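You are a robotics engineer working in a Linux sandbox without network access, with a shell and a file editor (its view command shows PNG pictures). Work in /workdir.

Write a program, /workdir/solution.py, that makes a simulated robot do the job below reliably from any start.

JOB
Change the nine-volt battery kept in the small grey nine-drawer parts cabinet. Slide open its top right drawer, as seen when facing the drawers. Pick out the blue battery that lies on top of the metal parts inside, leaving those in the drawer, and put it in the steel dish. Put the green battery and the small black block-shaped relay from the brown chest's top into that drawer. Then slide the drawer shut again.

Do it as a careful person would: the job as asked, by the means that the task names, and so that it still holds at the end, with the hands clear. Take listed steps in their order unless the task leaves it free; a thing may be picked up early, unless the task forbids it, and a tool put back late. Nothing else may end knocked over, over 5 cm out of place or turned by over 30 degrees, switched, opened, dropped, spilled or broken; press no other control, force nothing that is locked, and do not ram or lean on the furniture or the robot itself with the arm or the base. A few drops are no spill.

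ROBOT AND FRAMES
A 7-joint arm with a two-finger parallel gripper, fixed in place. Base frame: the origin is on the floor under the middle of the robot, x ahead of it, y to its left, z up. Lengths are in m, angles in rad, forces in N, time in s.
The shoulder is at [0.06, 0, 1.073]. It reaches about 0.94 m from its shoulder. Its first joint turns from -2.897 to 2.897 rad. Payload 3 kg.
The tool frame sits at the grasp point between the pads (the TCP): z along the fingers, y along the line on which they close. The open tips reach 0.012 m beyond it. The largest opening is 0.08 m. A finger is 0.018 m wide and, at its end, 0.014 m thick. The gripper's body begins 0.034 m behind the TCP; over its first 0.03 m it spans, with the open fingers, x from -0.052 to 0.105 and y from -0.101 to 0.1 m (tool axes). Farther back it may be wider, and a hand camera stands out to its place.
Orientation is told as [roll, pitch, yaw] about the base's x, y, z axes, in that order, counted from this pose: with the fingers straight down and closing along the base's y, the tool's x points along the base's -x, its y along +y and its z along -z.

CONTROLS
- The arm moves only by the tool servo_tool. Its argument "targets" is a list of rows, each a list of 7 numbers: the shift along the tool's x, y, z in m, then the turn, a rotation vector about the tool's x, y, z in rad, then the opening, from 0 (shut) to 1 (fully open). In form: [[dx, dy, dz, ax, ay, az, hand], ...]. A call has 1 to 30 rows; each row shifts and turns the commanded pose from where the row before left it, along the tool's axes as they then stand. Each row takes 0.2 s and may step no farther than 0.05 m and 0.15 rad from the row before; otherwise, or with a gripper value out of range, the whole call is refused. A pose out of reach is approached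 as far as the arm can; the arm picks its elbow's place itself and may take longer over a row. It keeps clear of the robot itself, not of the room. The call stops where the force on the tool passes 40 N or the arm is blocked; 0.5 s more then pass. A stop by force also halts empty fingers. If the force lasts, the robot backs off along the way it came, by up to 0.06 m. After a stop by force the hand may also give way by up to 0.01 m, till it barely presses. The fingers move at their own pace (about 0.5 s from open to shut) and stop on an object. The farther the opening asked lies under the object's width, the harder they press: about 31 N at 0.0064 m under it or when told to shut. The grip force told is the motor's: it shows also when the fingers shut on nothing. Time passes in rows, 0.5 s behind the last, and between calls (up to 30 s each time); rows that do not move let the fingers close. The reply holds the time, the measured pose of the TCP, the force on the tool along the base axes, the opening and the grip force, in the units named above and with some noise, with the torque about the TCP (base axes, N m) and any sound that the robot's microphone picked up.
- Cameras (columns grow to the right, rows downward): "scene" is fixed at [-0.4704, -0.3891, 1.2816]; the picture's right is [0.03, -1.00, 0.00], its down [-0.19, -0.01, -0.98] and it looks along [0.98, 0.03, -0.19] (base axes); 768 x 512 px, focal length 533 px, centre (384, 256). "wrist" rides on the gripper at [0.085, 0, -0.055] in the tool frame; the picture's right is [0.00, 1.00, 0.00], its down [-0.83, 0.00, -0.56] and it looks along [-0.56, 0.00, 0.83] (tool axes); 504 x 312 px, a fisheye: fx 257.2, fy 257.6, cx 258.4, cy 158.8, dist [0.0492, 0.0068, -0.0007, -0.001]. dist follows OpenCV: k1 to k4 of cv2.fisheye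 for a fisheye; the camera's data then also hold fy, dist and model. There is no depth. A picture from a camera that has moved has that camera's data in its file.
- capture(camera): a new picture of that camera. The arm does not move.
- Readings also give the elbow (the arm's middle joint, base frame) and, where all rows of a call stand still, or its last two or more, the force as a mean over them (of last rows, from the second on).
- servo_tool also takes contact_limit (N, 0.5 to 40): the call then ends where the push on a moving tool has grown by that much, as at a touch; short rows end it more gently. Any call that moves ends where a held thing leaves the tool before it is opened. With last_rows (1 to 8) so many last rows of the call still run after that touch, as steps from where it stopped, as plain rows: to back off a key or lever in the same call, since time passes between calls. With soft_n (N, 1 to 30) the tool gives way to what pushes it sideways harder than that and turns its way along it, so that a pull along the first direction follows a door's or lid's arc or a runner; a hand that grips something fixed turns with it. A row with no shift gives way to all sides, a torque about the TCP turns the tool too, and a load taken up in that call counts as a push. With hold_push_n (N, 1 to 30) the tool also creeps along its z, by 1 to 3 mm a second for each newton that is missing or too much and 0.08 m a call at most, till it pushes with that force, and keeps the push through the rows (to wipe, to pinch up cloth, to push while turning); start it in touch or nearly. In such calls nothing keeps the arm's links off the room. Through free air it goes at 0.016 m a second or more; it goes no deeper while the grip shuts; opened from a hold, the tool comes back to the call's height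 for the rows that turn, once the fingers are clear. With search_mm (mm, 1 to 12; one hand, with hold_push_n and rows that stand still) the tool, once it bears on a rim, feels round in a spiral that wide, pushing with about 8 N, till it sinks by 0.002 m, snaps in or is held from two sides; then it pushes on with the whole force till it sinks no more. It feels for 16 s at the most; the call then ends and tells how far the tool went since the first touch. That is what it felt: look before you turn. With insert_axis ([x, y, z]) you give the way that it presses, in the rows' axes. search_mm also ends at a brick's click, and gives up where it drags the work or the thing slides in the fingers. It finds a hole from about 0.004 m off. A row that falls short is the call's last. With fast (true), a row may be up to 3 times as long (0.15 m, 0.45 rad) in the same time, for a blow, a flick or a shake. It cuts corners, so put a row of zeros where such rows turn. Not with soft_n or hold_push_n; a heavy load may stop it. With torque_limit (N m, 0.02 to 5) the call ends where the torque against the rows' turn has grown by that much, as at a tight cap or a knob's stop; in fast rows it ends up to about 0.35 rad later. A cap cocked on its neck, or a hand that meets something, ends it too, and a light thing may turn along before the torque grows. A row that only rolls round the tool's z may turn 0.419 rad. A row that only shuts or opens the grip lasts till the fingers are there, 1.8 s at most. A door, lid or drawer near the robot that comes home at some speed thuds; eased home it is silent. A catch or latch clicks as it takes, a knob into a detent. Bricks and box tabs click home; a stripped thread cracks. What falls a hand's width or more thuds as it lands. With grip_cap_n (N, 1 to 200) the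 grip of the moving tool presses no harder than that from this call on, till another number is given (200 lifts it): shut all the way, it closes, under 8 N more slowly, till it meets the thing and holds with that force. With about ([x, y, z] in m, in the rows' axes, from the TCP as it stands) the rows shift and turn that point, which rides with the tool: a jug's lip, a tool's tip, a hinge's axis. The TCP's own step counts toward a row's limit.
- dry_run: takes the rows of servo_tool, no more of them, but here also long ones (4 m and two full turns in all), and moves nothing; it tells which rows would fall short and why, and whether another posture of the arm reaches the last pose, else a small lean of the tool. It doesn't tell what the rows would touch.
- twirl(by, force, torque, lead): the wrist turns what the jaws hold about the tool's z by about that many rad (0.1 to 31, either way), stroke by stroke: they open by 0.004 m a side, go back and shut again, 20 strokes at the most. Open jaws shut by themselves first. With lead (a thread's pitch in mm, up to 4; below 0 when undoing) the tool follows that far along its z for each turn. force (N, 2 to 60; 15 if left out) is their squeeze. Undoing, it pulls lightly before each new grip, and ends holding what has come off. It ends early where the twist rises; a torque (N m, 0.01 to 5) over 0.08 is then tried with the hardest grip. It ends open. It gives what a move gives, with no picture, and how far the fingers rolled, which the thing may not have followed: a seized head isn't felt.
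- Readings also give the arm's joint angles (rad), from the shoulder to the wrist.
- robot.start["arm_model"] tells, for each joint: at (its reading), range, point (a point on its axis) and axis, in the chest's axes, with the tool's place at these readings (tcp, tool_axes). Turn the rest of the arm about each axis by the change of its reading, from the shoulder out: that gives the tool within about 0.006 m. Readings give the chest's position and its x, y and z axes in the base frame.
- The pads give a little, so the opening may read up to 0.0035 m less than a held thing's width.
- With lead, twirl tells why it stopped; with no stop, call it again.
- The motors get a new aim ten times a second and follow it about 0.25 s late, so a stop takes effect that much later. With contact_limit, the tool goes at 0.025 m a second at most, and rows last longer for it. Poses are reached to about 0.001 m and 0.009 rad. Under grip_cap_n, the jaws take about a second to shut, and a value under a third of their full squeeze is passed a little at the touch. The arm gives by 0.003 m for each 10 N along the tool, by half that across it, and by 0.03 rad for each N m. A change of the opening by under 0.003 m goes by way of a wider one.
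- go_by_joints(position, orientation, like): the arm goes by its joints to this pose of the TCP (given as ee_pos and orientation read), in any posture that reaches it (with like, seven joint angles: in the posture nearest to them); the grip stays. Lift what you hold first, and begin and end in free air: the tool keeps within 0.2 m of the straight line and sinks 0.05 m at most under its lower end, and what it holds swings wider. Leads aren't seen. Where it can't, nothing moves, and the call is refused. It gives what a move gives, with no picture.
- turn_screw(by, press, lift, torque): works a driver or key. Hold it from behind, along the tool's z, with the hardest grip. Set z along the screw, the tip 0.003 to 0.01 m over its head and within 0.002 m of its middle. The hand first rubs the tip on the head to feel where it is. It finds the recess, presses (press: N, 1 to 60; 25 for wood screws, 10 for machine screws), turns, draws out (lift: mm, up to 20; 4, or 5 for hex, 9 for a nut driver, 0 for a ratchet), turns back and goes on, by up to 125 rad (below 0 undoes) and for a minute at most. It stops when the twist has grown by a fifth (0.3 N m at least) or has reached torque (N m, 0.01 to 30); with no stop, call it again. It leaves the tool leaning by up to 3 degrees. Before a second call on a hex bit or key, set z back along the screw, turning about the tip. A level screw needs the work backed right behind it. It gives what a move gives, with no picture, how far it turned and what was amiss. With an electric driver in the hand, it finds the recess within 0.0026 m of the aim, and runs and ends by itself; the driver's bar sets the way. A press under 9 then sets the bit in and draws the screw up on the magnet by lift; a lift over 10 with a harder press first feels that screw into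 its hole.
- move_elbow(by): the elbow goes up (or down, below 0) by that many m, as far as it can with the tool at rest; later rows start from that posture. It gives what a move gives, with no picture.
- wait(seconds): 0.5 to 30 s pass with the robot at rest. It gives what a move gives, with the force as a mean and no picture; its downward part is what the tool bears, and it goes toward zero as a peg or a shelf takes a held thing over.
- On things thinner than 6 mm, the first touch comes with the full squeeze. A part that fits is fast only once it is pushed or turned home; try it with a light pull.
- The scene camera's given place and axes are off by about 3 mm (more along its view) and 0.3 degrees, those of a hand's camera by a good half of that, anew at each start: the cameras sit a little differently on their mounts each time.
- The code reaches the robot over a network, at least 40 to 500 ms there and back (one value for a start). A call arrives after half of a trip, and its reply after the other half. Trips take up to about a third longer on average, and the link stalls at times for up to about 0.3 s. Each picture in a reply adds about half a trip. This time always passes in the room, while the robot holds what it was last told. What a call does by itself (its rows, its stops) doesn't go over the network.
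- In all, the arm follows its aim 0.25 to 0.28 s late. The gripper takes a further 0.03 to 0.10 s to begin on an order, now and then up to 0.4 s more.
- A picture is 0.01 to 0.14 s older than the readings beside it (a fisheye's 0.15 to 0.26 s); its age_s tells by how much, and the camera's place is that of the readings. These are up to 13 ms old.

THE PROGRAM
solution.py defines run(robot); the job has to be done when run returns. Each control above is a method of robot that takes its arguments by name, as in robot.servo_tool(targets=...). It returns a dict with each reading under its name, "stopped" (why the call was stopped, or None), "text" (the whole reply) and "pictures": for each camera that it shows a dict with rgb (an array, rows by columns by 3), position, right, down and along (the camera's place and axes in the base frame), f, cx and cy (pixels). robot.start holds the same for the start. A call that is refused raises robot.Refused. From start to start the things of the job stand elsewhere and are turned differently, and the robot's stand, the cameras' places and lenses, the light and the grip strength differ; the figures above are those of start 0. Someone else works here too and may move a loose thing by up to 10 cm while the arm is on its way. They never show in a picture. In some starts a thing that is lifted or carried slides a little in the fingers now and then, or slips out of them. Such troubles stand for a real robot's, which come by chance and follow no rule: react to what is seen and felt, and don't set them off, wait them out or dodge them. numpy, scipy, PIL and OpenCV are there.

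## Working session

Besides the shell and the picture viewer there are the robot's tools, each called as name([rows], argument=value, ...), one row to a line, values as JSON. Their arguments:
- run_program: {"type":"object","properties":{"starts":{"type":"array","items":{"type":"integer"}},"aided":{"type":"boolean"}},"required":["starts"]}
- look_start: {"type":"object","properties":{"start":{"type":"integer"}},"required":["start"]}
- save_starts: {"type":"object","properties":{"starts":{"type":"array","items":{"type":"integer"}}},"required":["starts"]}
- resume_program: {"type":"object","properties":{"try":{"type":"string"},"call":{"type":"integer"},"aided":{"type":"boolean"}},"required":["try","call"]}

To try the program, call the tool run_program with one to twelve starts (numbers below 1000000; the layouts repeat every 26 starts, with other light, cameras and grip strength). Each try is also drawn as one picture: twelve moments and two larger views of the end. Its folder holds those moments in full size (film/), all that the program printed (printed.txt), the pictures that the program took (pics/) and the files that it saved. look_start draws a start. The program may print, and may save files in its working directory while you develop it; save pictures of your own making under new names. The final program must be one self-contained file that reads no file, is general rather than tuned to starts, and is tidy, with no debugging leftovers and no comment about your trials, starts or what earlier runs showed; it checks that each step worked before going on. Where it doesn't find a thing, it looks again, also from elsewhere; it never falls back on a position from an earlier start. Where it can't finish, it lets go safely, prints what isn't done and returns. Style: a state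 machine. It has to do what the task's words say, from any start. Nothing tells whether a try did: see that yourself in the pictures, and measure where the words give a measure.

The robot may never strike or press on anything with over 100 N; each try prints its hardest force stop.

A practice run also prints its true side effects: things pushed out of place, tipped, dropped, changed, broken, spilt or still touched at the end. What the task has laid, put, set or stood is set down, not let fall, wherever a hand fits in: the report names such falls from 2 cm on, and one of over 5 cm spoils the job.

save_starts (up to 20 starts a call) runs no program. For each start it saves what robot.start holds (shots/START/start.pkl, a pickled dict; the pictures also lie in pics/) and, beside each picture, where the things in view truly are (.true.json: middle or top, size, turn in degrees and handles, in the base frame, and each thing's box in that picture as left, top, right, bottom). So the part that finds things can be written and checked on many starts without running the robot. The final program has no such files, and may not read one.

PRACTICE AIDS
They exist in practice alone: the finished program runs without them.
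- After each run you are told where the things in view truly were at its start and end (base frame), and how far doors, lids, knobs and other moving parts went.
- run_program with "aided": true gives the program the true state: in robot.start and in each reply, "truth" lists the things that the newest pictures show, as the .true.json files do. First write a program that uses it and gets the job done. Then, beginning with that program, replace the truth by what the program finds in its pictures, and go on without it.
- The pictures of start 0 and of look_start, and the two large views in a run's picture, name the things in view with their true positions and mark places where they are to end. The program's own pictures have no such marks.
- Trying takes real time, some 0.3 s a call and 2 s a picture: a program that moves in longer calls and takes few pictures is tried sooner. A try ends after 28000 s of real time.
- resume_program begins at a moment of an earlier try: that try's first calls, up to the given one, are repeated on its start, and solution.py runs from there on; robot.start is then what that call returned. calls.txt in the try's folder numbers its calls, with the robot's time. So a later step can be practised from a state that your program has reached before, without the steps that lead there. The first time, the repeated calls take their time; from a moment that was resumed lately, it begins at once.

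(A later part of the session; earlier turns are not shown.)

View /workdir/dev/m1.png

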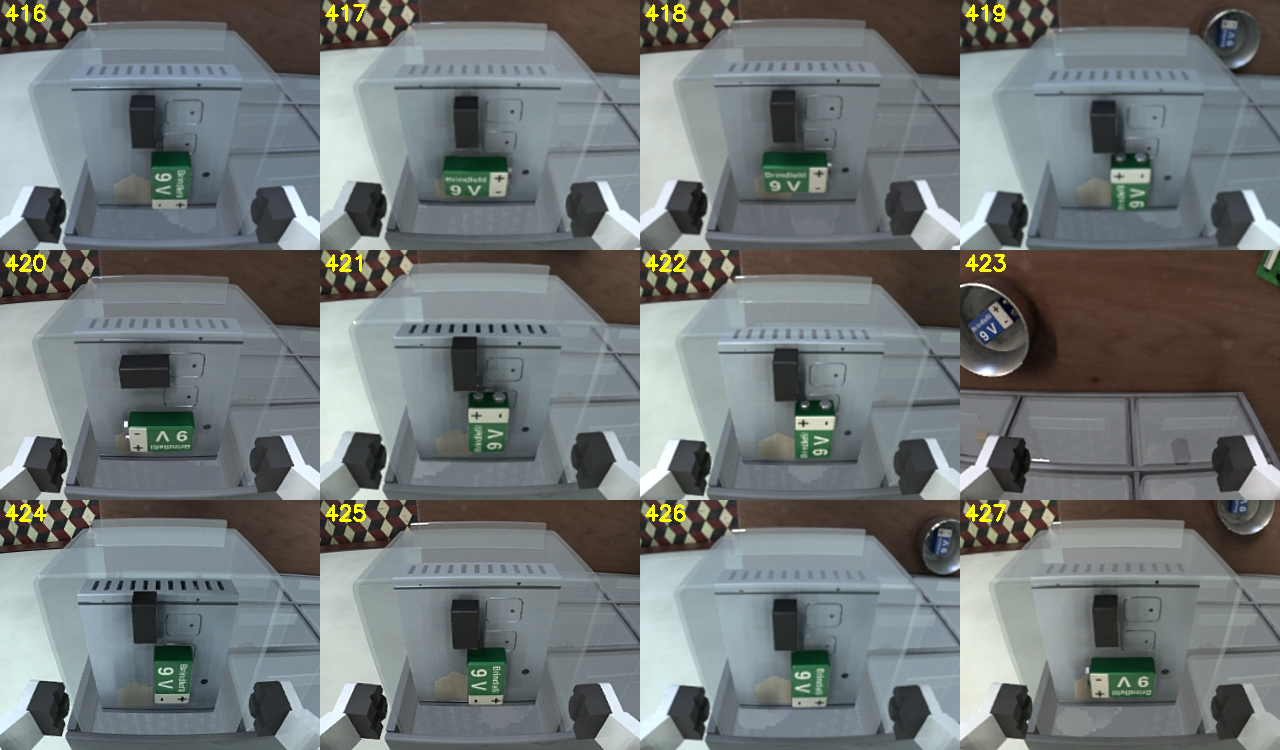

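```bash
cd /workdir && cat src/60_job.py
```

```text
class Setback(Exception):
    """A step didn't work."""


class Slip(Exception):
    """The held thing has left the fingers."""


class Job:
    """The state machine: each state is a method that returns the next state."""

    # Lookouts: a place of the hand and its pitch.
    SURVEY = [((0.215, y, 0.17), 0.13) for y in (-0.04, -0.22, -0.40)]
    LOOKOUTS = (SURVEY + [((0.215, y, 0.14), 0.13) for y in (0.08, -0.58)]
                + [((0.10, y, 0.17), 0.0) for y in (-0.18, -0.32, -0.48)])
    OVER_DRAWER = ((0.085, 0.0, 0.335), 0.0)
    OVER_CHEST, BEFORE_DRAWERS = ((0.20, -0.12, 0.42), 0.3), ((0.12, -0.05, 0.27), 0.5)

    # The second to sixth joints' angles of two postures, and the headings on the way past the mast.
    FOLDED, UNFOLDED = (-1.2, 0, 1.85, 0, 2.0), (-0.35, 0, 1.75, 0, 1.74)
    BEYOND_MAST, BEFORE_MAST = 2.3, 1.2
    # The forearm's room at which it is near the mast or caught by it, and the upper arm's largest easy twist.
    NEAR_MAST, BEHIND_MAST, EASY_TWIST = 0.11, 0.06, 1.0

    MOST_STEPS, MOST_SETBACKS = 200, 7

    def __init__(self, robot):
        self.robot, self.arm, self.world = robot, Arm(robot), World()
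        self.eyes = Eyes(self.arm, self.world)
        self.first_heading = np.clip(self.arm.heading, -self.BEFORE_MAST, self.BEFORE_MAST)
        self.name = None
        self.moving_aside = False
        self.put_aside, self.drags, self.setbacks = Counter(), Counter(), Counter()

    def run(self):
        state = self.unfold
        for _ in range(self.MOST_STEPS):
            try:
                state = state()
            except Slip:
                print(f"The {self.name} slipped out of the fingers.")
                state = self.find_slipped
            except (Setback, self.robot.Refused) as reason:
                print(f"Setback: {reason}.")
                state = self.recover
            if not state:
                break
        self.let_go()
        self.report()

    # States

    def unfold(self):
        """An arm that is twisted or at the robot's mast takes an easy posture; it gets past the mast folded up."""
        arm, heading = self.arm, self.first_heading
        if arm.mast_room < self.NEAR_MAST or abs(arm.joints[2]) > self.EASY_TWIST:
            postures = [(heading, *self.UNFOLDED, heading)]
            if arm.mast_room < self.BEHIND_MAST:
                folded = [(swing, *self.FOLDED, heading) for swing in (self.BEYOND_MAST, heading)]
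                postures = [arm.joints + (0.5, 0, 0, 0, 0, 0, 0), *folded, *postures]
            for posture in postures:
                with suppress(self.robot.Refused):
                    arm.take_posture(posture)
        if arm.mast_room < self.BEHIND_MAST:
            raise Setback("the arm is caught behind the mast")
        return self.find_cabinet

    def find_cabinet(self):
        """Finds the cabinet from afar."""
        for picture in self.pictures_round():
            frame = recognise_cabinet(picture, cabinet_guesses(picture))
            if frame:
                self.arm.frame = frame
                return self.measure
        raise Setback("the cabinet isn't to be seen")

    def measure(self):
        """Measures the cabinet's place with the hand's camera, from above and then from near."""
        arm, pictures = self.arm, []
        for lookout in (self.OVER_CHEST, self.BEFORE_DRAWERS):
            self.travel(self.planner().lookout(*lookout), "look at the cabinet")
            pictures.append(self.eyes.picture())
            frame = recognise_cabinet(pictures[0], frames_round(arm.frame)) if len(pictures) == 1 else arm.frame
            frame = frame and measure_cabinet(pictures, frame)
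            if not frame:
                raise Setback("the cabinet isn't where it seemed to be")
            arm.frame = frame
        return self.survey

    def survey(self):
        """Looks over the chest's top while the drawer hides nothing."""
        self.name = DRAWER
        for lookout in self.SURVEY:
            self.look_from(lookout)
        for name in (DISH, GREEN, RELAY):
            self.search(name)
        return self.choose_step

    def choose_step(self):
        """Takes the job's steps in order; a thing that the open drawer would cover is first moved aside."""
        world = self.world
        wanted = [name for name in world.undone() if self.setbacks[name] < self.MOST_SETBACKS]
        if not wanted:
            return self.finish if world.drawer < SHUT else self.shut_drawer
        self.name = wanted[0]
        if world.drawer > OPEN or self.name == BLUE and world.last_place(BLUE)[2] < DRAWER_BOTTOM:
            return self.pick
        opened = replace(world, drawer=DRAWER_TRAVEL + 0.006)
        for name in wanted:
            on_chest = name in world.things and not world.in_drawer(name)
            if on_chest and not self.put_aside[name] and not Planner(self.arm, opened, name).grasp(name):
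                self.name = name
                return self.pick
        return self.open_drawer

    def open_drawer(self):
        """Feels for the drawer's front, pinches the tab and pulls it to its stop."""
        arm, world, self.name = self.arm, self.world, DRAWER
        self.travel(self.planner().lookout((world.drawer + 0.09, 0, DRAWER_RIM), 0.3), "come before the drawer")
        arm.raise_elbow()
        plan = self.travel(self.planner().tab_pinch(), "reach the drawer's tab")
        front = shifted(plan.stations[1], (-Planner.TAB_CLEARANCE, 0, 0))
        touched = arm.feel(shifted(front, (-0.02, 0, 0)), 3, 0.026)
        error = arm.pose[0] - front[0]
        arm.shift((0.0015, 0, 0))
        arm.grip(0)
        if touched and 0.001 < arm.gap < 0.007:
            if world.drawer < SHUT:
                arm.frame = Frame(arm.frame.to_base((error, 0, 0)), arm.frame.yaw)
            else:
                world.slide_drawer(world.drawer + error)
            start = arm.pose[0]
            arm.shift((DRAWER_TRAVEL - world.drawer - 0.002, 0, 0), 0.005, contact_limit=12 + 3 * self.setbacks[DRAWER])
            world.slide_drawer(world.drawer + arm.pose[0] - start)
        arm.grip(plan.gap)
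        arm.shift((0.022, 0, 0))
        if world.drawer < OPEN:
            raise Setback("the drawer didn't come out")
        self.look_from(self.OVER_DRAWER)
        arm.raise_elbow()
        return self.choose_step

    def pick(self):
        """Closes in on the thing, looking again after each move, and takes it."""
        arm, world, name = self.arm, self.world, self.name
        if name == BLUE:
            self.search(DISH)
        pitch = self.planner(name).dish_pitch(name) if name == BLUE else 0.0
        plan = self.close_in(name, lambda: self.planner(name).grasp(name, pitch, rough=self.drags[name] > 1))
        if not plan:
            return self.drag
        hover, grasp = plan.stations[[0, -1]]
        arm.feel(grasp, 3, 0.006)
        if arm.is_at(grasp, 0.004):
            arm.grip(0)
            if np.abs(np.subtract(SIZE[name] if name in world.tumbled else plan.load.width, arm.gap)).min() < 0.005:
                arm.load = replace(plan.load, size=np.array([plan.load.size[0], arm.gap, plan.load.size[2]]))
            else:
                arm.grip(plan.gap)
        world.lose(name, grasp[:3])
        self.move([hover], 0.015)
        if not arm.load:
            world.tumbled.add(name)
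            raise Setback(f"the fingers didn't get hold of the {name}")
        self.moving_aside = not (arm.load.firm or self.put_aside[name] > 1) or name != BLUE and world.drawer < OPEN
        return self.place

    def place(self):
        """Carries the thing to its place, lowers it till it bears, and lets go."""
        arm, world, name, load = self.arm, self.world, self.name, self.arm.load
        target, planning, floor, beyond = ((None, Planner.aside, 0.0, 0.008) if self.moving_aside else
                                           (DISH, Planner.into_dish, DISH_WALL, 0.001) if name == BLUE else
                                           (None, Planner.into_drawer, METAL_TOP, 0.008))
        plan = self.close_in(target, lambda: planning(self.planner(), load))
        if not plan:
            raise Setback(f"the arm has no way to put the {name} down")
        hover, low = plan.stations[[0, -1]]
        arm.feel(shifted(low, -beyond * UP), 2.5, beyond + SLIDE + 0.003)
        self.check_load()
        if arm.pose[2] > low[2] + SLIDE + 0.003:
            self.move([hover], 0.01)
            raise Setback(f"something is in the way of the {name}")
        world.things[name] = load.resting(arm.pose, floor)
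        arm.grip(plan.gap)
        arm.load = None
        self.put_aside[name] += self.moving_aside
        self.move([hover], 0.01)
        return self.check

    def check(self):
        """Looks whether the thing lies where it was put."""
        self.eyes.look()
        if self.world.last_place(self.name)[2] > DRAWER_BOTTOM or self.name not in self.eyes.seen:
            self.look_from(self.lookouts_for(self.name)[0])
        self.search(self.name)
        hindered = self.name == BLUE and self.moving_aside and self.setbacks[BLUE]
        return self.make_room if hindered else self.choose_step

    def drag(self):
        """Slides a thing that the fingers can't get round to a freer spot, under the fingertips."""
        arm, name = self.arm, self.name
        self.drags[name] += 1
        plan = self.close_in(name, lambda: self.planner(name).drag(name))
        if not plan:
            return self.pick if self.drags[name] < 3 else self.make_room
        hover, top, _, end = plan.stations
        if arm.feel(shifted(top, -0.004 * UP), 2, 0.016):
            start = arm.pose
            for stretch in np.diff(subdivide([top, end], 0.02, 1), axis=0):
                arm.shift(stretch[:3], 0.004, hold_push_n=3)
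                if arm.pose[2] < start[2] - 0.0025:  # the fingertips have come off the thing
                    break
            self.world.lose(name, self.world.things[name].centre + (arm.pose - start)[:3])
        arm.shift((hover - top)[:3])
        return self.check

    def make_room(self):
        """Pushes the drawer in for a while if it keeps the hand from a thing on the chest."""
        if self.world.drawer < SHUT or self.world.in_drawer(self.name) or not self.setbacks[self.name]:
            raise Setback(f"the hand has no room for the {self.name}")
        self.push_drawer()
        return self.pick

    def find_slipped(self):
        """Lets the arm come to rest and looks where the thing has landed."""
        self.arm.shift((0, 0, 0))
        self.eyes.look()
        self.search(self.name)
        return self.choose_step

    def recover(self):
        """Brings the arm to an easy posture at a new place, and looks from there."""
        arm = self.arm
        self.setbacks[self.name] += 1
        count = self.setbacks[self.name]
        if count > self.MOST_SETBACKS + 2 * bool(arm.load):
            return None
        if self.name is None:
            return self.unfold
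        lookouts = self.lookouts_for(None if arm.load else self.name)
        self.look_from(lookouts[(count - 1) % 3])
        arm.raise_elbow()
        self.moving_aside = self.moving_aside or count % 3 == 0 or count >= self.MOST_SETBACKS
        return self.place if arm.load else self.choose_step

    def shut_drawer(self):
        """If the drawer sticks, it is opened again to see whether something stands up in it."""
        self.name = DRAWER
        self.push_drawer()
        if self.world.drawer < SHUT:
            return self.finish
        if self.setbacks[DRAWER] and GREEN not in self.world.tumbled:
            self.world.tumbled.add(GREEN)
            return self.open_drawer
        raise Setback("the drawer doesn't go home")

    def finish(self):
        """Moves clear and has a last look at the dish."""
        undone = self.world.undone()
        self.look_from(self.lookouts_for(DISH)[0])
        return None if self.world.undone() == undone else self.choose_step

    # Steps that the states share

    def planner(self, but=None):
        return Planner(self.arm, self.world, but)

    def pictures_round(self):
        """The fixed camera's picture, then those of the hand's camera as the arm swings to either side."""
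        if not self.setbacks:
            yield self.robot.start["pictures"]["scene"]
        for swing in (0, 0.5, 1.0, -0.5, -1.0):
            direction = self.first_heading + swing + (0, 0.17, -0.17)[self.setbacks[None] % 3]
            heading = min(direction, self.BEFORE_MAST)
            with suppress(self.robot.Refused):
                self.arm.take_posture((heading, *self.UNFOLDED, heading - direction))
            yield self.eyes.picture()
        yield self.arm.picture("scene")

    def check_load(self):
        arm = self.arm
        if arm.load and arm.gap < 0.008:
            self.world.drop(arm.load.name, arm.pose[:3])
            arm.load = None
            raise Slip

    def move(self, poses, step):
        self.arm.follow(poses, step)
        self.check_load()
        if not self.arm.is_at(poses[-1], 0.012):
            raise Setback("the arm was stopped on its way")

    def travel(self, plan, purpose):
        if not plan:
            raise Setback(f"the arm has no way to {purpose}")
        if not self.arm.load:
            self.arm.opening = plan.gap
        self.move(plan.way, 0.025 if self.arm.load else 0.035)
        return plan

    def close_in(self, target, planning):
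        """Plans, goes and looks till a look no longer changes the plan much; None if there is no plan."""
        for looks in range(6):
            if target:
                self.search(target)
            plan = planning()
            if not plan:
                return None
            settled = looks and self.arm.is_at(plan.stations[0], 0.015 if looks < 4 else 0.1)
            self.travel(plan, "go on")
            if settled:
                return plan
            self.eyes.look()
        raise Setback("the looks don't agree with each other")

    def look_from(self, lookout):
        plan = self.planner().lookout(*lookout)
        if plan:
            self.travel(plan, "look round")
        self.eyes.look()

    def lookouts_for(self, name):
        """All lookouts, those nearest to where the thing was last (or to the hand) first."""
        place = self.world.last_place(name, self.arm.pose[:3])
        lookouts = self.LOOKOUTS + [self.OVER_DRAWER] * bool(self.world.drawer > OPEN)
        return sorted(lookouts, key=lambda lookout: np.linalg.norm((lookout[0] - place - 0.1 * UP) * [0.5, 1, 1]))

    def search(self, name):
        """Looks from one place after another till the thing's place is known."""
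        lookouts = self.lookouts_for(name)
        while not self.world.knows(name):
            if not lookouts:
                raise Setback(f"the {name} isn't to be seen")
            self.look_from(lookouts.pop(0))

    def push_drawer(self):
        arm = self.arm
        home = self.travel(self.planner().drawer_push(), "reach the drawer's front").stations[-1]
        arm.feel(shifted(home, (-0.008, 0, 0)), 8 + 2 * self.setbacks[DRAWER], 0.02)
        self.world.slide_drawer(max(0.0, arm.pose[0] - home[0]))
        arm.shift((0.03, 0, 0.005))

    def let_go(self):
        """Lowers a thing that is still held till it bears, and leaves it there."""
        arm = self.arm
        if arm.load:
            start = arm.pose
            arm.feel(shifted(start, -start[2] * UP), 2.5, 0.03)
            arm.grip(arm.gap + RELEASE)
            arm.follow([start], 0.015)

    def report(self):
        left = [f"the {name} isn't in the {DISH if name == BLUE else DRAWER}" for name in self.world.undone()]
        if self.world.drawer >= SHUT:
            left.append("the drawer isn't shut")
        print("Not done: " + "; ".join(left) + "." if left else "Done.")


def run(robot):
    Job(robot).run()
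```

```bash
cd /workdir && cat src/50_planner.py src/20_world.py
```

```text
@dataclass
class Plan:
    """A way to the first of some stations, between which the hand then goes straight."""
    way: list
    stations: np.ndarray
    gap: float
    choice: int
    load: Load = None


def hand_poses(positions, spin, pitch, roll=0.0):
    """Poses that lean toward the hand camera's side by pitch, and toward a finger's by roll."""
    sin, cos = np.sin(spin), np.cos(spin)
    lean = np.c_[roll * cos - pitch * sin, roll * sin + pitch * cos]
    return np.c_[np.broadcast_to(positions, (len(spin), 3)), lean, spin]


def with_hover(poses, height=0.06):
    """For each pose, stations that lead down to it along the fingers."""
    back = -tool_axes(poses)[:, :, 2]
    return np.stack([shifted(poses, back * height * share) for share in (1, 0.6, 0.3, 0)], 1)


class Planner:
    """Chooses poses and ways that the arm can take without touching anything."""

    LEAST_ROOM, AMPLE_ROOM = 0.005, 0.014
    FINGER_ALLOWANCE, TAB_CLEARANCE = 0.003, 0.004
    PITCHES = np.radians([0, 10, 20, 28, 36, 45, -10, -20, -30, -45])
    SKEWS = np.radians([0, -10, 10, -22, 22, -34, 34, -45, 45])
    LARGEST_SPIN = 2.9

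    def __init__(self, arm, world, but=None):
        self.arm, self.world = arm, world
        self.obstacles = world.obstacles(but)
        shoulder = arm.frame.from_base(arm.kinematics.points[0])
        self.solid = self.obstacles + [Block.spanning(*CHEST_TOP, (-CHEST_HEIGHT, 0)), world.metal(),
                                       Block(shoulder - 0.3 * UP, np.array([0.15, 0.15, 0.74]))]

    def room(self, poses, gap, load=None):
        """The hand's clearance at each pose."""
        axes = tool_axes(poses).transpose(0, 2, 1)

        def clearance(balls, obstacles, sunk=0.0):
            centres = poses[:, None, :3] + balls[:, :3] @ axes - sunk * UP
            return np.min([(each.distance(centres) - balls[:, 3]).min(1) for each in obstacles], 0)

        fine = [clearance(finger_balls(gap), self.obstacles)]
        if load:
            fine += [clearance(np.insert(load.points(0.004), 3, 0.005, 1), self.obstacles, sunk) for sunk in (0, SLIDE)]
        return np.minimum(np.min(fine, 0) + self.FINGER_ALLOWANCE, clearance(BODY_BALLS, self.solid))

    def forearm_room(self, joints):
        """The clearance of the wrist and the forearm in each posture."""
        _, _, points, axes = self.arm.kinematics.forward(joints)
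        wrist, forearm, side = points[:, 5], axes[:, 4], axes[:, 5]
        links = self.arm.frame.from_base(np.stack(
            [wrist + side * out - forearm * back for out, back in
             ((0, 0), (0.04, 0), (0.078, 0), (0.07, 0.07), (0.05, 0.14), (0, 0.22), (0, 0.32))], 1))
        return np.min([each.distance(links).min(1) for each in self.solid], 0) - 0.056

    def ease(self, paths, run_up=0):
        """For paths of equal length: the least slack of the joints, or -1 where the arm can't go.

        The first poses, as many as run_up, only lead the joints there and may pass through things.
        """
        kinematics, frame = self.arm.kinematics, self.arm.frame
        joints, ease = self.arm.joints, np.full(len(paths), np.inf)
        needed = min(self.LEAST_ROOM, self.forearm_room(joints[None])[0] - 0.003)
        for number, poses in enumerate(paths.transpose(1, 0, 2)):
            joints, reached = kinematics.solve(frame.to_base(poses[:, :3]), frame.axes @ tool_axes(poses), joints)
            if number >= run_up:
                possible = reached & (self.forearm_room(joints) > needed)
                ease = np.minimum(ease, np.where(possible, kinematics.slack(joints), -1))
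        return ease

    def way(self, stations, gap, load=None):
        """The cheapest free way to the first station from which the arm can do the others."""
        start, goal = self.arm.pose, stations[0]
        ends = self.room(np.array([start, goal]), gap, load)
        least_ease = min(0.08, 0.5 * self.arm.kinematics.slack(self.arm.joints))

        def cost(way):
            path = subdivide([start, *way], 0.04, 0.6)
            risk = self.world.drop_risk(path[1:, :3]) if load else 0
            return (np.sum(np.linalg.norm(np.diff(path, axis=0) * [1, 1, 1, 0.2, 0.2, 0.2], axis=1) * (1 + 5 * risk))
                    + 0.04 * len(way))

        tracked = 0
        for way in sorted(self._ways(start, goal), key=cost):
            path = subdivide([start, *way], 0.012, 0.08)
            apart = [np.linalg.norm(path[:, :3] - end[:3], axis=1) for end in (start, goal)]
            needed = np.minimum(ends[0] + 0.05 * apart[0], ends[1] + 0.05 * apart[1]).clip(max=self.AMPLE_ROOM) - 0.003
            if all((self.room(path[::every], gap, load) >= needed[::every]).all() for every in (6, 1)):
                if self.ease(subdivide([start, *way, *stations[1:]], 0.04, 0.15)[None])[0] > least_ease:
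                    return way
                tracked += 1
                if tracked == 6:
                    break
        return None

    @staticmethod
    def _ways(start, goal):
        """Ways that go straight, over the top, or up or down at some free place."""
        yield [goal]
        top = max(start[2], goal[2])
        for height in (top, top + 0.04, max(top + 0.08, CABINET[2][1] + 0.06)):
            yield [shifted(start, (height - start[2]) * UP), shifted(goal, (height - goal[2]) * UP), goal]
        upright = np.zeros(6)
        columns = [start[:2], goal[:2], (0.23, start[1]), (0.23, goal[1]),
                   *grid((0.11, 0.15, 0.21, 0.27), (0, -0.12, -0.19, -0.26, -0.34))]
        attitudes = [(start, goal), (start, start), (goal, goal), (upright, upright)]
        for column, (a, b) in itertools.product(columns, attitudes):
            for rise in (0, 0.04):
                heights = np.maximum((start[2], goal[2]), min(start[2], goal[2]) + rise)
                yield [np.r_[column, heights[0], a[3:]], np.r_[column, heights[1], b[3:]], goal]

    def ranked(self, stations, costs, gaps, load=None):
        """The numbers of the options that leave the hand room, the best ones first."""
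        gaps = np.broadcast_to(gaps, costs.shape)
        order = np.argsort(costs, kind="stable")
        totals = np.full(len(costs), np.inf)
        for first in range(0, len(order), 100):
            batch = order[first:first + 100]
            for gap in np.unique(gaps[batch]):
                free = batch[gaps[batch] == gap]
                room = np.full(len(free), self.AMPLE_ROOM)
                for number in reversed(range(stations.shape[1])):
                    if len(free):
                        room = np.minimum(room, self.room(stations[free, number], gap, load))
                        free, room = free[room >= self.LEAST_ROOM], room[room >= self.LEAST_ROOM]
                totals[free] = costs[free] + 2 * ((self.AMPLE_ROOM - room) / (self.AMPLE_ROOM - self.LEAST_ROOM)) ** 2
            bound = costs[order[first + 100]] if first + 100 < len(order) else np.inf
            while totals.min() < bound:
                best = int(np.argmin(totals))
                totals[best] = np.inf
                yield best

    def choose(self, stations, costs, gaps, load=None, pushing=False):
        """The plan for the best option that the arm can get to, or None."""
        ranked = self.ranked(stations[:, :1] if pushing else stations, costs, gaps, load)
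        for _ in range(20):
            batch = np.array(list(itertools.islice(ranked, 24)))
            if not len(batch):
                break
            run_up = np.linspace(self.arm.pose, stations[batch, 0], 7, axis=1)[:, 1:-1]
            ease = self.ease(np.concatenate([run_up, stations[batch]], 1), run_up.shape[1])
            for choice in np.r_[batch[ease > 0.25], batch[(ease > 0.08) & (ease <= 0.25)]][:4]:
                gap = float(np.broadcast_to(gaps, costs.shape)[choice])
                way = self.way(stations[choice], gap, load)
                if way:
                    return Plan(way, stations[choice], gap, choice)
        return None

    def lookout(self, position, pitch=0.0):
        """A plan that brings the hand's camera to about this place."""
        options = grid((0, -0.04, 0.03, -0.08), (0, -0.05, 0.05, 0.12), (0, 0.05, 0.12, 0.2))
        poses = hand_poses(position + options, np.zeros(len(options)), pitch)
        load = self.arm.load
        return self.choose(poses[:, None], 20 * np.linalg.norm(options, axis=1), load.width if load else FULL_GAP, load)

    def tab_pinch(self):
        """Level poses, from one side or the other, that pinch the tab and pull it out."""
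        swing, hand = grid(np.radians(np.arange(-50, 71, 5)), (-1, 1)).T
        reach = TIP * np.cos(swing) + FINGER_HALF_WIDTH * np.abs(np.sin(swing))
        positions = np.c_[reach + self.TAB_CLEARANCE, 0.024 * swing, np.full(len(swing), TAB_HEIGHT)]
        poses = hand_poses(positions, swing, np.pi / 2)
        poses[:, 5] += hand * np.pi / 2
        outs = (self.world.drawer + 0.025, *np.linspace(self.world.drawer, DRAWER_TRAVEL + 0.018, 5))
        stations = np.stack([shifted(poses, (out, 0, 0)) for out in outs], 1)
        shoulder = self.arm.frame.from_base(self.arm.kinematics.points[0])
        across = np.abs(swing - np.arctan2(shoulder[1], shoulder[0]))
        return self.choose(stations, np.abs(swing) + 3 * (0.9 - across).clip(0) + 0.3 * np.abs(poses[:, 5]), 0.022)

    def drawer_push(self):
        """Slanted poses that push the drawer's front home, above the tab, with shut fingers."""
        pitch, spin = grid(np.radians(np.arange(15, 60, 5)), (0, -0.2, 0.2)).T
        reach = TIP * np.sin(pitch) + FINGER_HALF_WIDTH * np.cos(pitch)
        poses = hand_poses(np.c_[reach, np.zeros(len(spin)), np.full(len(spin), TAB_HEIGHT + 0.026)], spin, pitch)
        stations = np.stack([shifted(poses, (out, 0, 0)) for out in np.linspace(self.world.drawer + 0.02, 0, 4)], 1)
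        return self.choose(stations, np.abs(pitch - 0.6) + 10 * np.abs(spin), 0.0, pushing=True)

    def grasp(self, name, wanted_pitch=0.0, rough=False):
        """A plan to take the thing firmly: deep, square and at about the wanted pitch; with rough, in any way."""
        thing = self.world.things[name]
        quarter, skew, pitch, roll, along, rise = grid(
            range(4), self.SKEWS, self.PITCHES, (0, -0.14, 0.14), (0, -1, 1), (0, 0.004)).T
        spin = (thing.yaw + quarter * np.pi / 2 + skew + np.pi) % (2 * np.pi) - np.pi
        sizes = np.where(quarter[:, None] % 2, thing.size[[1, 0, 2]], thing.size)
        length, width, height = sizes.T
        along *= 0.2 * length
        span = width / np.cos(skew) + 2 * FINGER_HALF_WIDTH * np.abs(np.tan(skew))
        dip = TIP * np.cos(pitch) + FINGER_HALF_WIDTH * np.abs(np.sin(pitch)) + (span / 2 + 0.02) * np.abs(roll)
        lift = np.maximum(dip + 0.0016, height - 0.012) + rise - height / 2
        poses = hand_poses(thing.centre + np.c_[along * np.cos(spin - skew), along * np.sin(spin - skew), lift],
                           spin, pitch, roll)
        off_pitch = np.abs(np.abs(pitch) - np.pi / 4 if thing.size[2] > HEADROOM else pitch - wanted_pitch)
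        firm = (off_pitch < 0.4) & (np.abs(skew) < 0.2) & (roll == 0) & (rise == 0)
        costs = (3 * off_pitch + 6 * np.abs(skew) + 10 * np.abs(roll) + 80 * np.abs(along) + 300 * rise
                 + 0.6 * (width > length) + 3 * ~firm
                 + 2 * (np.abs(spin) - 1.7).clip(0) + 0.15 * np.abs(spin - self.arm.pose[5]))
        usable = np.flatnonzero((np.abs(spin) < self.LARGEST_SPIN) & (span < FULL_GAP - 0.01) & (firm | rough))
        index, (spare, extra) = np.tile(usable, 3), np.repeat([(0.02, 0.013, 0.008), (0, 0.3, 1)], len(usable), 1)
        gaps = np.minimum(span[index] + spare, FULL_GAP).round(3)
        plan = self.choose(with_hover(poses[index]), costs[index] + extra, gaps)
        if plan:
            best = index[plan.choice]
            centre = (thing.centre - poses[best, :3]) @ tool_axes(poses[best]) * [1, 0, 1]
            plan.load = Load(name, centre, sizes[best], pitch[best], firm[best])
        return plan

    def _settings(self, load, spots, spot_costs, slants):
        """Stations and costs of the ways to put the load's lowest point down at the spots."""
        quarters = [q for q in (0, -1, 1) if load.size[0 if q else 2] < HEADROOM]
        spot, spin, quarter, slant, roll = grid(
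            range(len(spots)), np.radians(np.arange(-120, 121, 15)), quarters, slants, (0, -0.14, 0.14)).T
        pitch = load.pitch + quarter * np.pi / 2 + slant
        usable = np.abs(pitch) < 1.1
        spot, spin, pitch, slant, roll = (values[usable] for values in (spot.astype(int), spin, pitch, slant, roll))
        poses = hand_poses(spots[spot], spin, pitch, roll)
        axes = tool_axes(poses)
        poses[:, :2] -= (axes @ load.centre)[:, :2]
        poses[:, 2] -= (axes[:, 2] @ load.points().T).min(1)
        costs = spot_costs[spot] + 0.4 * np.abs(spin) + 4 * np.abs(slant) + 6 * np.abs(roll) + np.abs(pitch)
        return with_hover(poses), costs

    def _dish_settings(self, load, slants):
        offsets = grid((0, -0.007, 0.007), (0, -0.007, 0.007), (0, 0.004, 0.008, 0.012))
        spots = self.world.dish.centre + offsets + DISH_WALL * UP
        return self._settings(load, spots, 80 * np.linalg.norm(offsets[:, :2], axis=1) + 200 * offsets[:, 2], slants)

    def dish_pitch(self, name):
        """The pitch at which to take the thing so that it can be laid flat into the dish."""
        for pitch in self.PITCHES:
            load = Load(name, 0.006 * UP, np.array(SIZE[name]), pitch)
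            if next(self.ranked(*self._dish_settings(load, (0,)), load.width + RELEASE, load), None) is not None:
                return pitch
        return 0.0

    def into_dish(self, load):
        return self.choose(*self._dish_settings(load, (0, -0.17, 0.17, -0.35, 0.35, 0.5)), load.width + RELEASE, load)

    def into_drawer(self, load):
        """The battery goes toward the back of the metal's top, the relay toward its front."""
        spots = grid(self.world.drawer - np.arange(0.038, 0.095, 0.008), np.arange(-0.024, 0.025, 0.008), (METAL_TOP,))
        liked = (self.world.drawer - 0.038, 0.008) if load.name == RELAY else (self.world.drawer - 0.086, -0.008)
        costs = 30 * np.linalg.norm(spots[:, :2] - liked, axis=1)
        return self.choose(*self._settings(load, spots, costs, (0, -0.25, 0.25)), load.width + RELEASE, load)

    def crowding(self, spots):
        """How cramped a thing would lie at these spots of the chest's top, or how near its edge."""
        (_, front), (_, right) = CHEST_TOP
        overhead = replace(self.world, drawer=DRAWER_TRAVEL).drawer_block()
        lacks = [0.075 - overhead.distance(spots + METAL_TOP * UP), 0.13 - Block.spanning(*CABINET).distance(spots),
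                 4 * (spots[:, 0] - front + 0.055), 4 * (spots[:, 1] - right + 0.055),
                 0.07 - np.min([each.distance(spots) for each in self.obstacles], 0)]
        return np.clip(lacks, 0, None).sum(0)

    def drag(self, name):
        """A plan to set the shut fingertips' low edge on the thing and slide it to where it is easier to take."""
        thing = self.world.things[name]
        reach, heading = grid((0.02, 0.035, 0.06, 0.09, 0.13), np.radians(np.arange(0, 360, 20))).T
        shifts = reach[:, None] * turn(heading[:, None] * UP)[:, :, 0]
        spots = thing.centre * [1, 1, 0] + np.r_[shifts, [[0, 0, 0]]]
        lacks = (np.linalg.norm(spots[:, :2] - (self.world.drawer - 0.065, 0), axis=1) if self.world.in_drawer(name)
                 else self.crowding(spots))
        swept = thing.points() + np.linspace(0, 1, 12)[:, None, None, None] * shifts[:, None]
        room = np.min([each.distance(swept) for each in self.obstacles], (0, 3))
        free = np.flatnonzero((room.min(0) > min(room[0, 0], 0.005) - 0.001) & (lacks[:-1] < lacks[-1]))
        shift, spin, pitch = grid(free, np.linspace(-1, 1, 15) * self.LARGEST_SPIN, self.PITCHES).T
        if not len(shift):
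            return None
        shift, tops = shift.astype(int), hand_poses(thing.centre + thing.size[2] / 2 * UP, spin, pitch)
        axes = tool_axes(tops)
        tops[:, :3] -= FINGER_HALF_WIDTH * np.sign(pitch)[:, None] * axes[:, :, 0] + TIP * axes[:, :, 2]
        slide = [shifted(tops, share * shifts[shift]) for share in (0, 0.5, 1)]
        stations = np.stack([with_hover(tops)[:, 0], *slide], 1)
        costs = 60 * lacks[shift] + 5 * reach[shift] + 0.3 * np.abs(spin) + 3 * np.abs(pitch)
        return self.choose(stations, costs, 0.0)

    def aside(self, load):
        """To a free part of the chest's top that the open drawer doesn't cover."""
        spots = grid(np.arange(0.14, 0.23, 0.02), np.arange(-0.44, 0.01, 0.04), (0,))
        costs = 5 * np.linalg.norm(spots - self.arm.pose[:3], axis=1) + 150 * self.crowding(spots)
        return self.choose(*self._settings(load, spots, costs, (0, -0.3, 0.3, -0.6, 0.6)), load.width + 0.015, load)


@dataclass
class Dish:
    """The steel dish; its centre is the middle of its foot."""
    centre: np.ndarray

    def distance(self, points):
        """The distance from the dish's wall."""
        offset = points - self.centre
        height = np.clip(offset[..., 2], 0, DISH_HEIGHT - DISH_WALL / 2)
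        wall = np.interp(height, (0, DISH_HEIGHT), (DISH_FOOT_RADIUS, DISH_RADIUS)) - DISH_WALL / 2
        return np.hypot(np.hypot(offset[..., 0], offset[..., 1]) - wall, offset[..., 2] - height) - DISH_WALL / 2

    def points(self):
        """Pairs of points all round: one at the foot, one on the rim."""
        side = np.array([(DISH_FOOT_RADIUS, 0, 0), (DISH_RADIUS, 0, DISH_HEIGHT)])
        return self.centre + side @ turn(np.radians(np.arange(0, 360, 15))[:, None] * UP)

    def holds(self, points):
        offset = points - self.centre
        return (np.hypot(offset[..., 0], offset[..., 1]) < DISH_FOOT_RADIUS) & (offset[..., 2] < DISH_HEIGHT)


@dataclass
class World:
    """What is known of the room."""
    drawer: float = 0.0
    dish: Dish = None
    things: dict = field(default_factory=dict)
    clutter: list = field(default_factory=list)
    lost_at: dict = field(default_factory=lambda: {BLUE: METAL_TOP * UP})
    tumbled: set = field(default_factory=set)

    def knows(self, name):
        return self.dish if name == DISH else self.things.get(name)

    def last_place(self, name, default=None):
        known = self.knows(name)
        return known.centre if known else self.lost_at.get(name, default)

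    def lose(self, name, point):
        self.things.pop(name, None)
        self.lost_at[name] = point

    def drop(self, name, point):
        """Notes that the thing fell from this point; it may now lie on any of its faces."""
        self.lose(name, np.r_[point[:2], METAL_TOP if self.over_metal(point) else 0])
        self.tumbled.add(name)

    def over_metal(self, points):
        sunk = points * [1, 1, 0] + (METAL_TOP - 0.01) * UP
        return (self.metal().distance(sunk) < 0) & (points[..., 2] > DRAWER_BOTTOM)

    def drawer_block(self):
        return Block.spanning((self.drawer - 0.15, self.drawer), (-DRAWER_HALF_WIDTH, DRAWER_HALF_WIDTH),
                              (DRAWER_BOTTOM, DRAWER_RIM))

    def tab(self):
        return Block(np.array([self.drawer + TAB_DEPTH / 2, 0, TAB_HEIGHT]),
                     np.array([TAB_DEPTH, 2 * TAB_HALF_WIDTH, 0.004]))

    def metal(self):
        """The metal parts in the drawer, on whose flat top things are laid."""
        return Block.spanning((self.drawer - 0.1345, self.drawer - 0.0145), (-0.05, 0.05), (DRAWER_BOTTOM, METAL_TOP))

    def in_drawer(self, name):
        return name in self.things and self.drawer_block().distance(self.things[name].centre) < 0

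    def slide_drawer(self, out):
        """Notes how far the drawer is out; the things in it have gone along."""
        for name in filter(self.in_drawer, self.things):
            self.things[name].centre[0] += out - self.drawer
        self.drawer = out

    def in_dish(self, name):
        return name in self.things and self.dish is not None and self.dish.holds(self.things[name].centre)

    def undone(self):
        """The things that don't yet lie where they belong, in the job's order."""
        def stowed(name):
            return self.in_drawer(name) and self.things[name].size[2] < HEADROOM

        return [name for name in (BLUE, GREEN, RELAY) if not (self.in_dish if name == BLUE else stowed)(name)]

    def obstacles(self, but=None):
        """All that the hand must keep off, apart from the surfaces that bear things."""
        found = [Block.spanning(*CABINET), Block.spanning((-1, CABINET[0][0]), (-2, 2), (-1, 2))]
        for row in range(3):
            height = TAB_HEIGHT - row * ROW_PITCH + np.array([-0.002, 0.002])
            last = TAB_HALF_WIDTH - (COLUMN_PITCH if row == 0 else 0)
            found.append(Block.spanning((0, TAB_DEPTH), (-2 * COLUMN_PITCH - TAB_HALF_WIDTH, last), height))
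        front, side, walls = self.drawer, DRAWER_HALF_WIDTH, (DRAWER_BOTTOM, DRAWER_RIM)
        found += [self.tab(), Block.spanning((front - DRAWER_WALL, front), (-side, side), walls),
                  Block.spanning((-0.01, front), (-side, DRAWER_WALL - side), walls),
                  Block.spanning((-0.01, front), (side - DRAWER_WALL, side), walls),
                  Block.spanning((-0.01, front), (-side, side), (DRAWER_BOTTOM, METAL_TOP - 0.02))]
        found += [thing for name, thing in self.things.items() if name != but] + self.clutter
        return found + ([self.dish] if self.dish else [])

    def drop_risk(self, points):
        """How bad a fall from these points would be; the drawer's front would glance a thing off the chest."""
        (_, front), (_, right) = CHEST_TOP
        x, y, z = points.T
        under = points * [1, 1, 0]
        risk = 1 + 8 * np.exp(-np.minimum(front - x, right - y) / 0.05) + 2 * np.exp(-np.maximum(x, 0) / 0.05)
        for other in filter(None, [*self.clutter, self.things.get(BOARD), self.dish]):
            risk += 2 * np.exp(-(np.linalg.norm(under - other.centre, axis=1) / 0.08) ** 2)
        over_drawer = (z > TAB_HEIGHT) & (np.abs(y) < DRAWER_HALF_WIDTH + 0.015)
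        risk += 50 * over_drawer * np.exp(-((x - self.drawer - TAB_DEPTH) / 0.025) ** 2)
        return np.where(self.over_metal(points), z - METAL_TOP, z * risk).clip(0)


@dataclass
class Load:
    """A held thing's box in the tool's axes, and whether the hold is good for a long carry."""
    name: str
    centre: np.ndarray
    size: np.ndarray
    pitch: float
    firm: bool = True

    @property
    def width(self):
        return self.size[1]

    def points(self, inset=0.0):
        spread = grid((-0.5, -0.25, 0, 0.25, 0.5), (-0.5, 0, 0.5), (-0.5, 0, 0.5)) * (self.size - 2 * inset)
        return self.centre + spread @ turn([0, self.pitch, 0]).T

    def resting(self, hand, floor):
        """The thing as it lies on a floor when it is let go at this pose of the hand."""
        axes = tool_axes(hand)
        level = abs((axes @ turn([0, self.pitch, 0]))[2, 2]) > 0.7
        x, y, _ = hand[:3] + axes @ self.centre
        yaw = np.arctan2(axes[0, 1], -axes[1, 1])
        return Block.standing([x, y, floor], self.size if level else self.size[::-1], yaw)


def finger_balls(gap):
    """Balls (x, y, z in the tool's axes, radius) that cover the fingers."""
    profile = [(0.004, 0.008), (0.010, 0.008), (0.004, 0.002), (0.010, 0.002), (0.004, -0.005), (0.010, -0.004),
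               (0.0115, -0.010), (0.0165, -0.016), (0.022, -0.022), (0.023, -0.029)]
    return np.array([(x, side * (gap / 2 + y), z, 0.004)
                     for x in (-0.0055, 0.0055) for side in (-1, 1) for y, z in profile])


def body_balls():
    """Balls that cover the gripper's body, its camera and the arm's last links."""
    balls = [(x, y, -0.046, 0.012) for x in (-0.007, 0.007) for y in np.linspace(-0.091, 0.091, 16)]
    balls += [(0, y, -0.068, 0.026) for y in np.linspace(-0.079, 0.079, 9)]
    balls += [(0, y, -0.092, 0.031) for y in np.linspace(-0.074, 0.074, 8)]
    balls += [(0, 0.088, -0.11, 0.019), (0, 0.065, -0.12, 0.018)]
    balls += [(x, y, -0.128, 0.023) for x in (-0.018, 0.018) for y in (-0.068, -0.045)]
    balls += [(-0.04, y, z, 0.015) for y in (-0.01, 0.01) for z in (-0.058, -0.077)]
    balls += [(0.092, 0, -0.066, 0.021), (0.07, 0, -0.082, 0.01), (0.05, 0, -0.09, 0.01)]
    balls += [(0, 0, z, 0.046) for z in np.linspace(-0.125, -0.255, 7)]
    return np.array(balls)


BODY_BALLS = body_balls()
```

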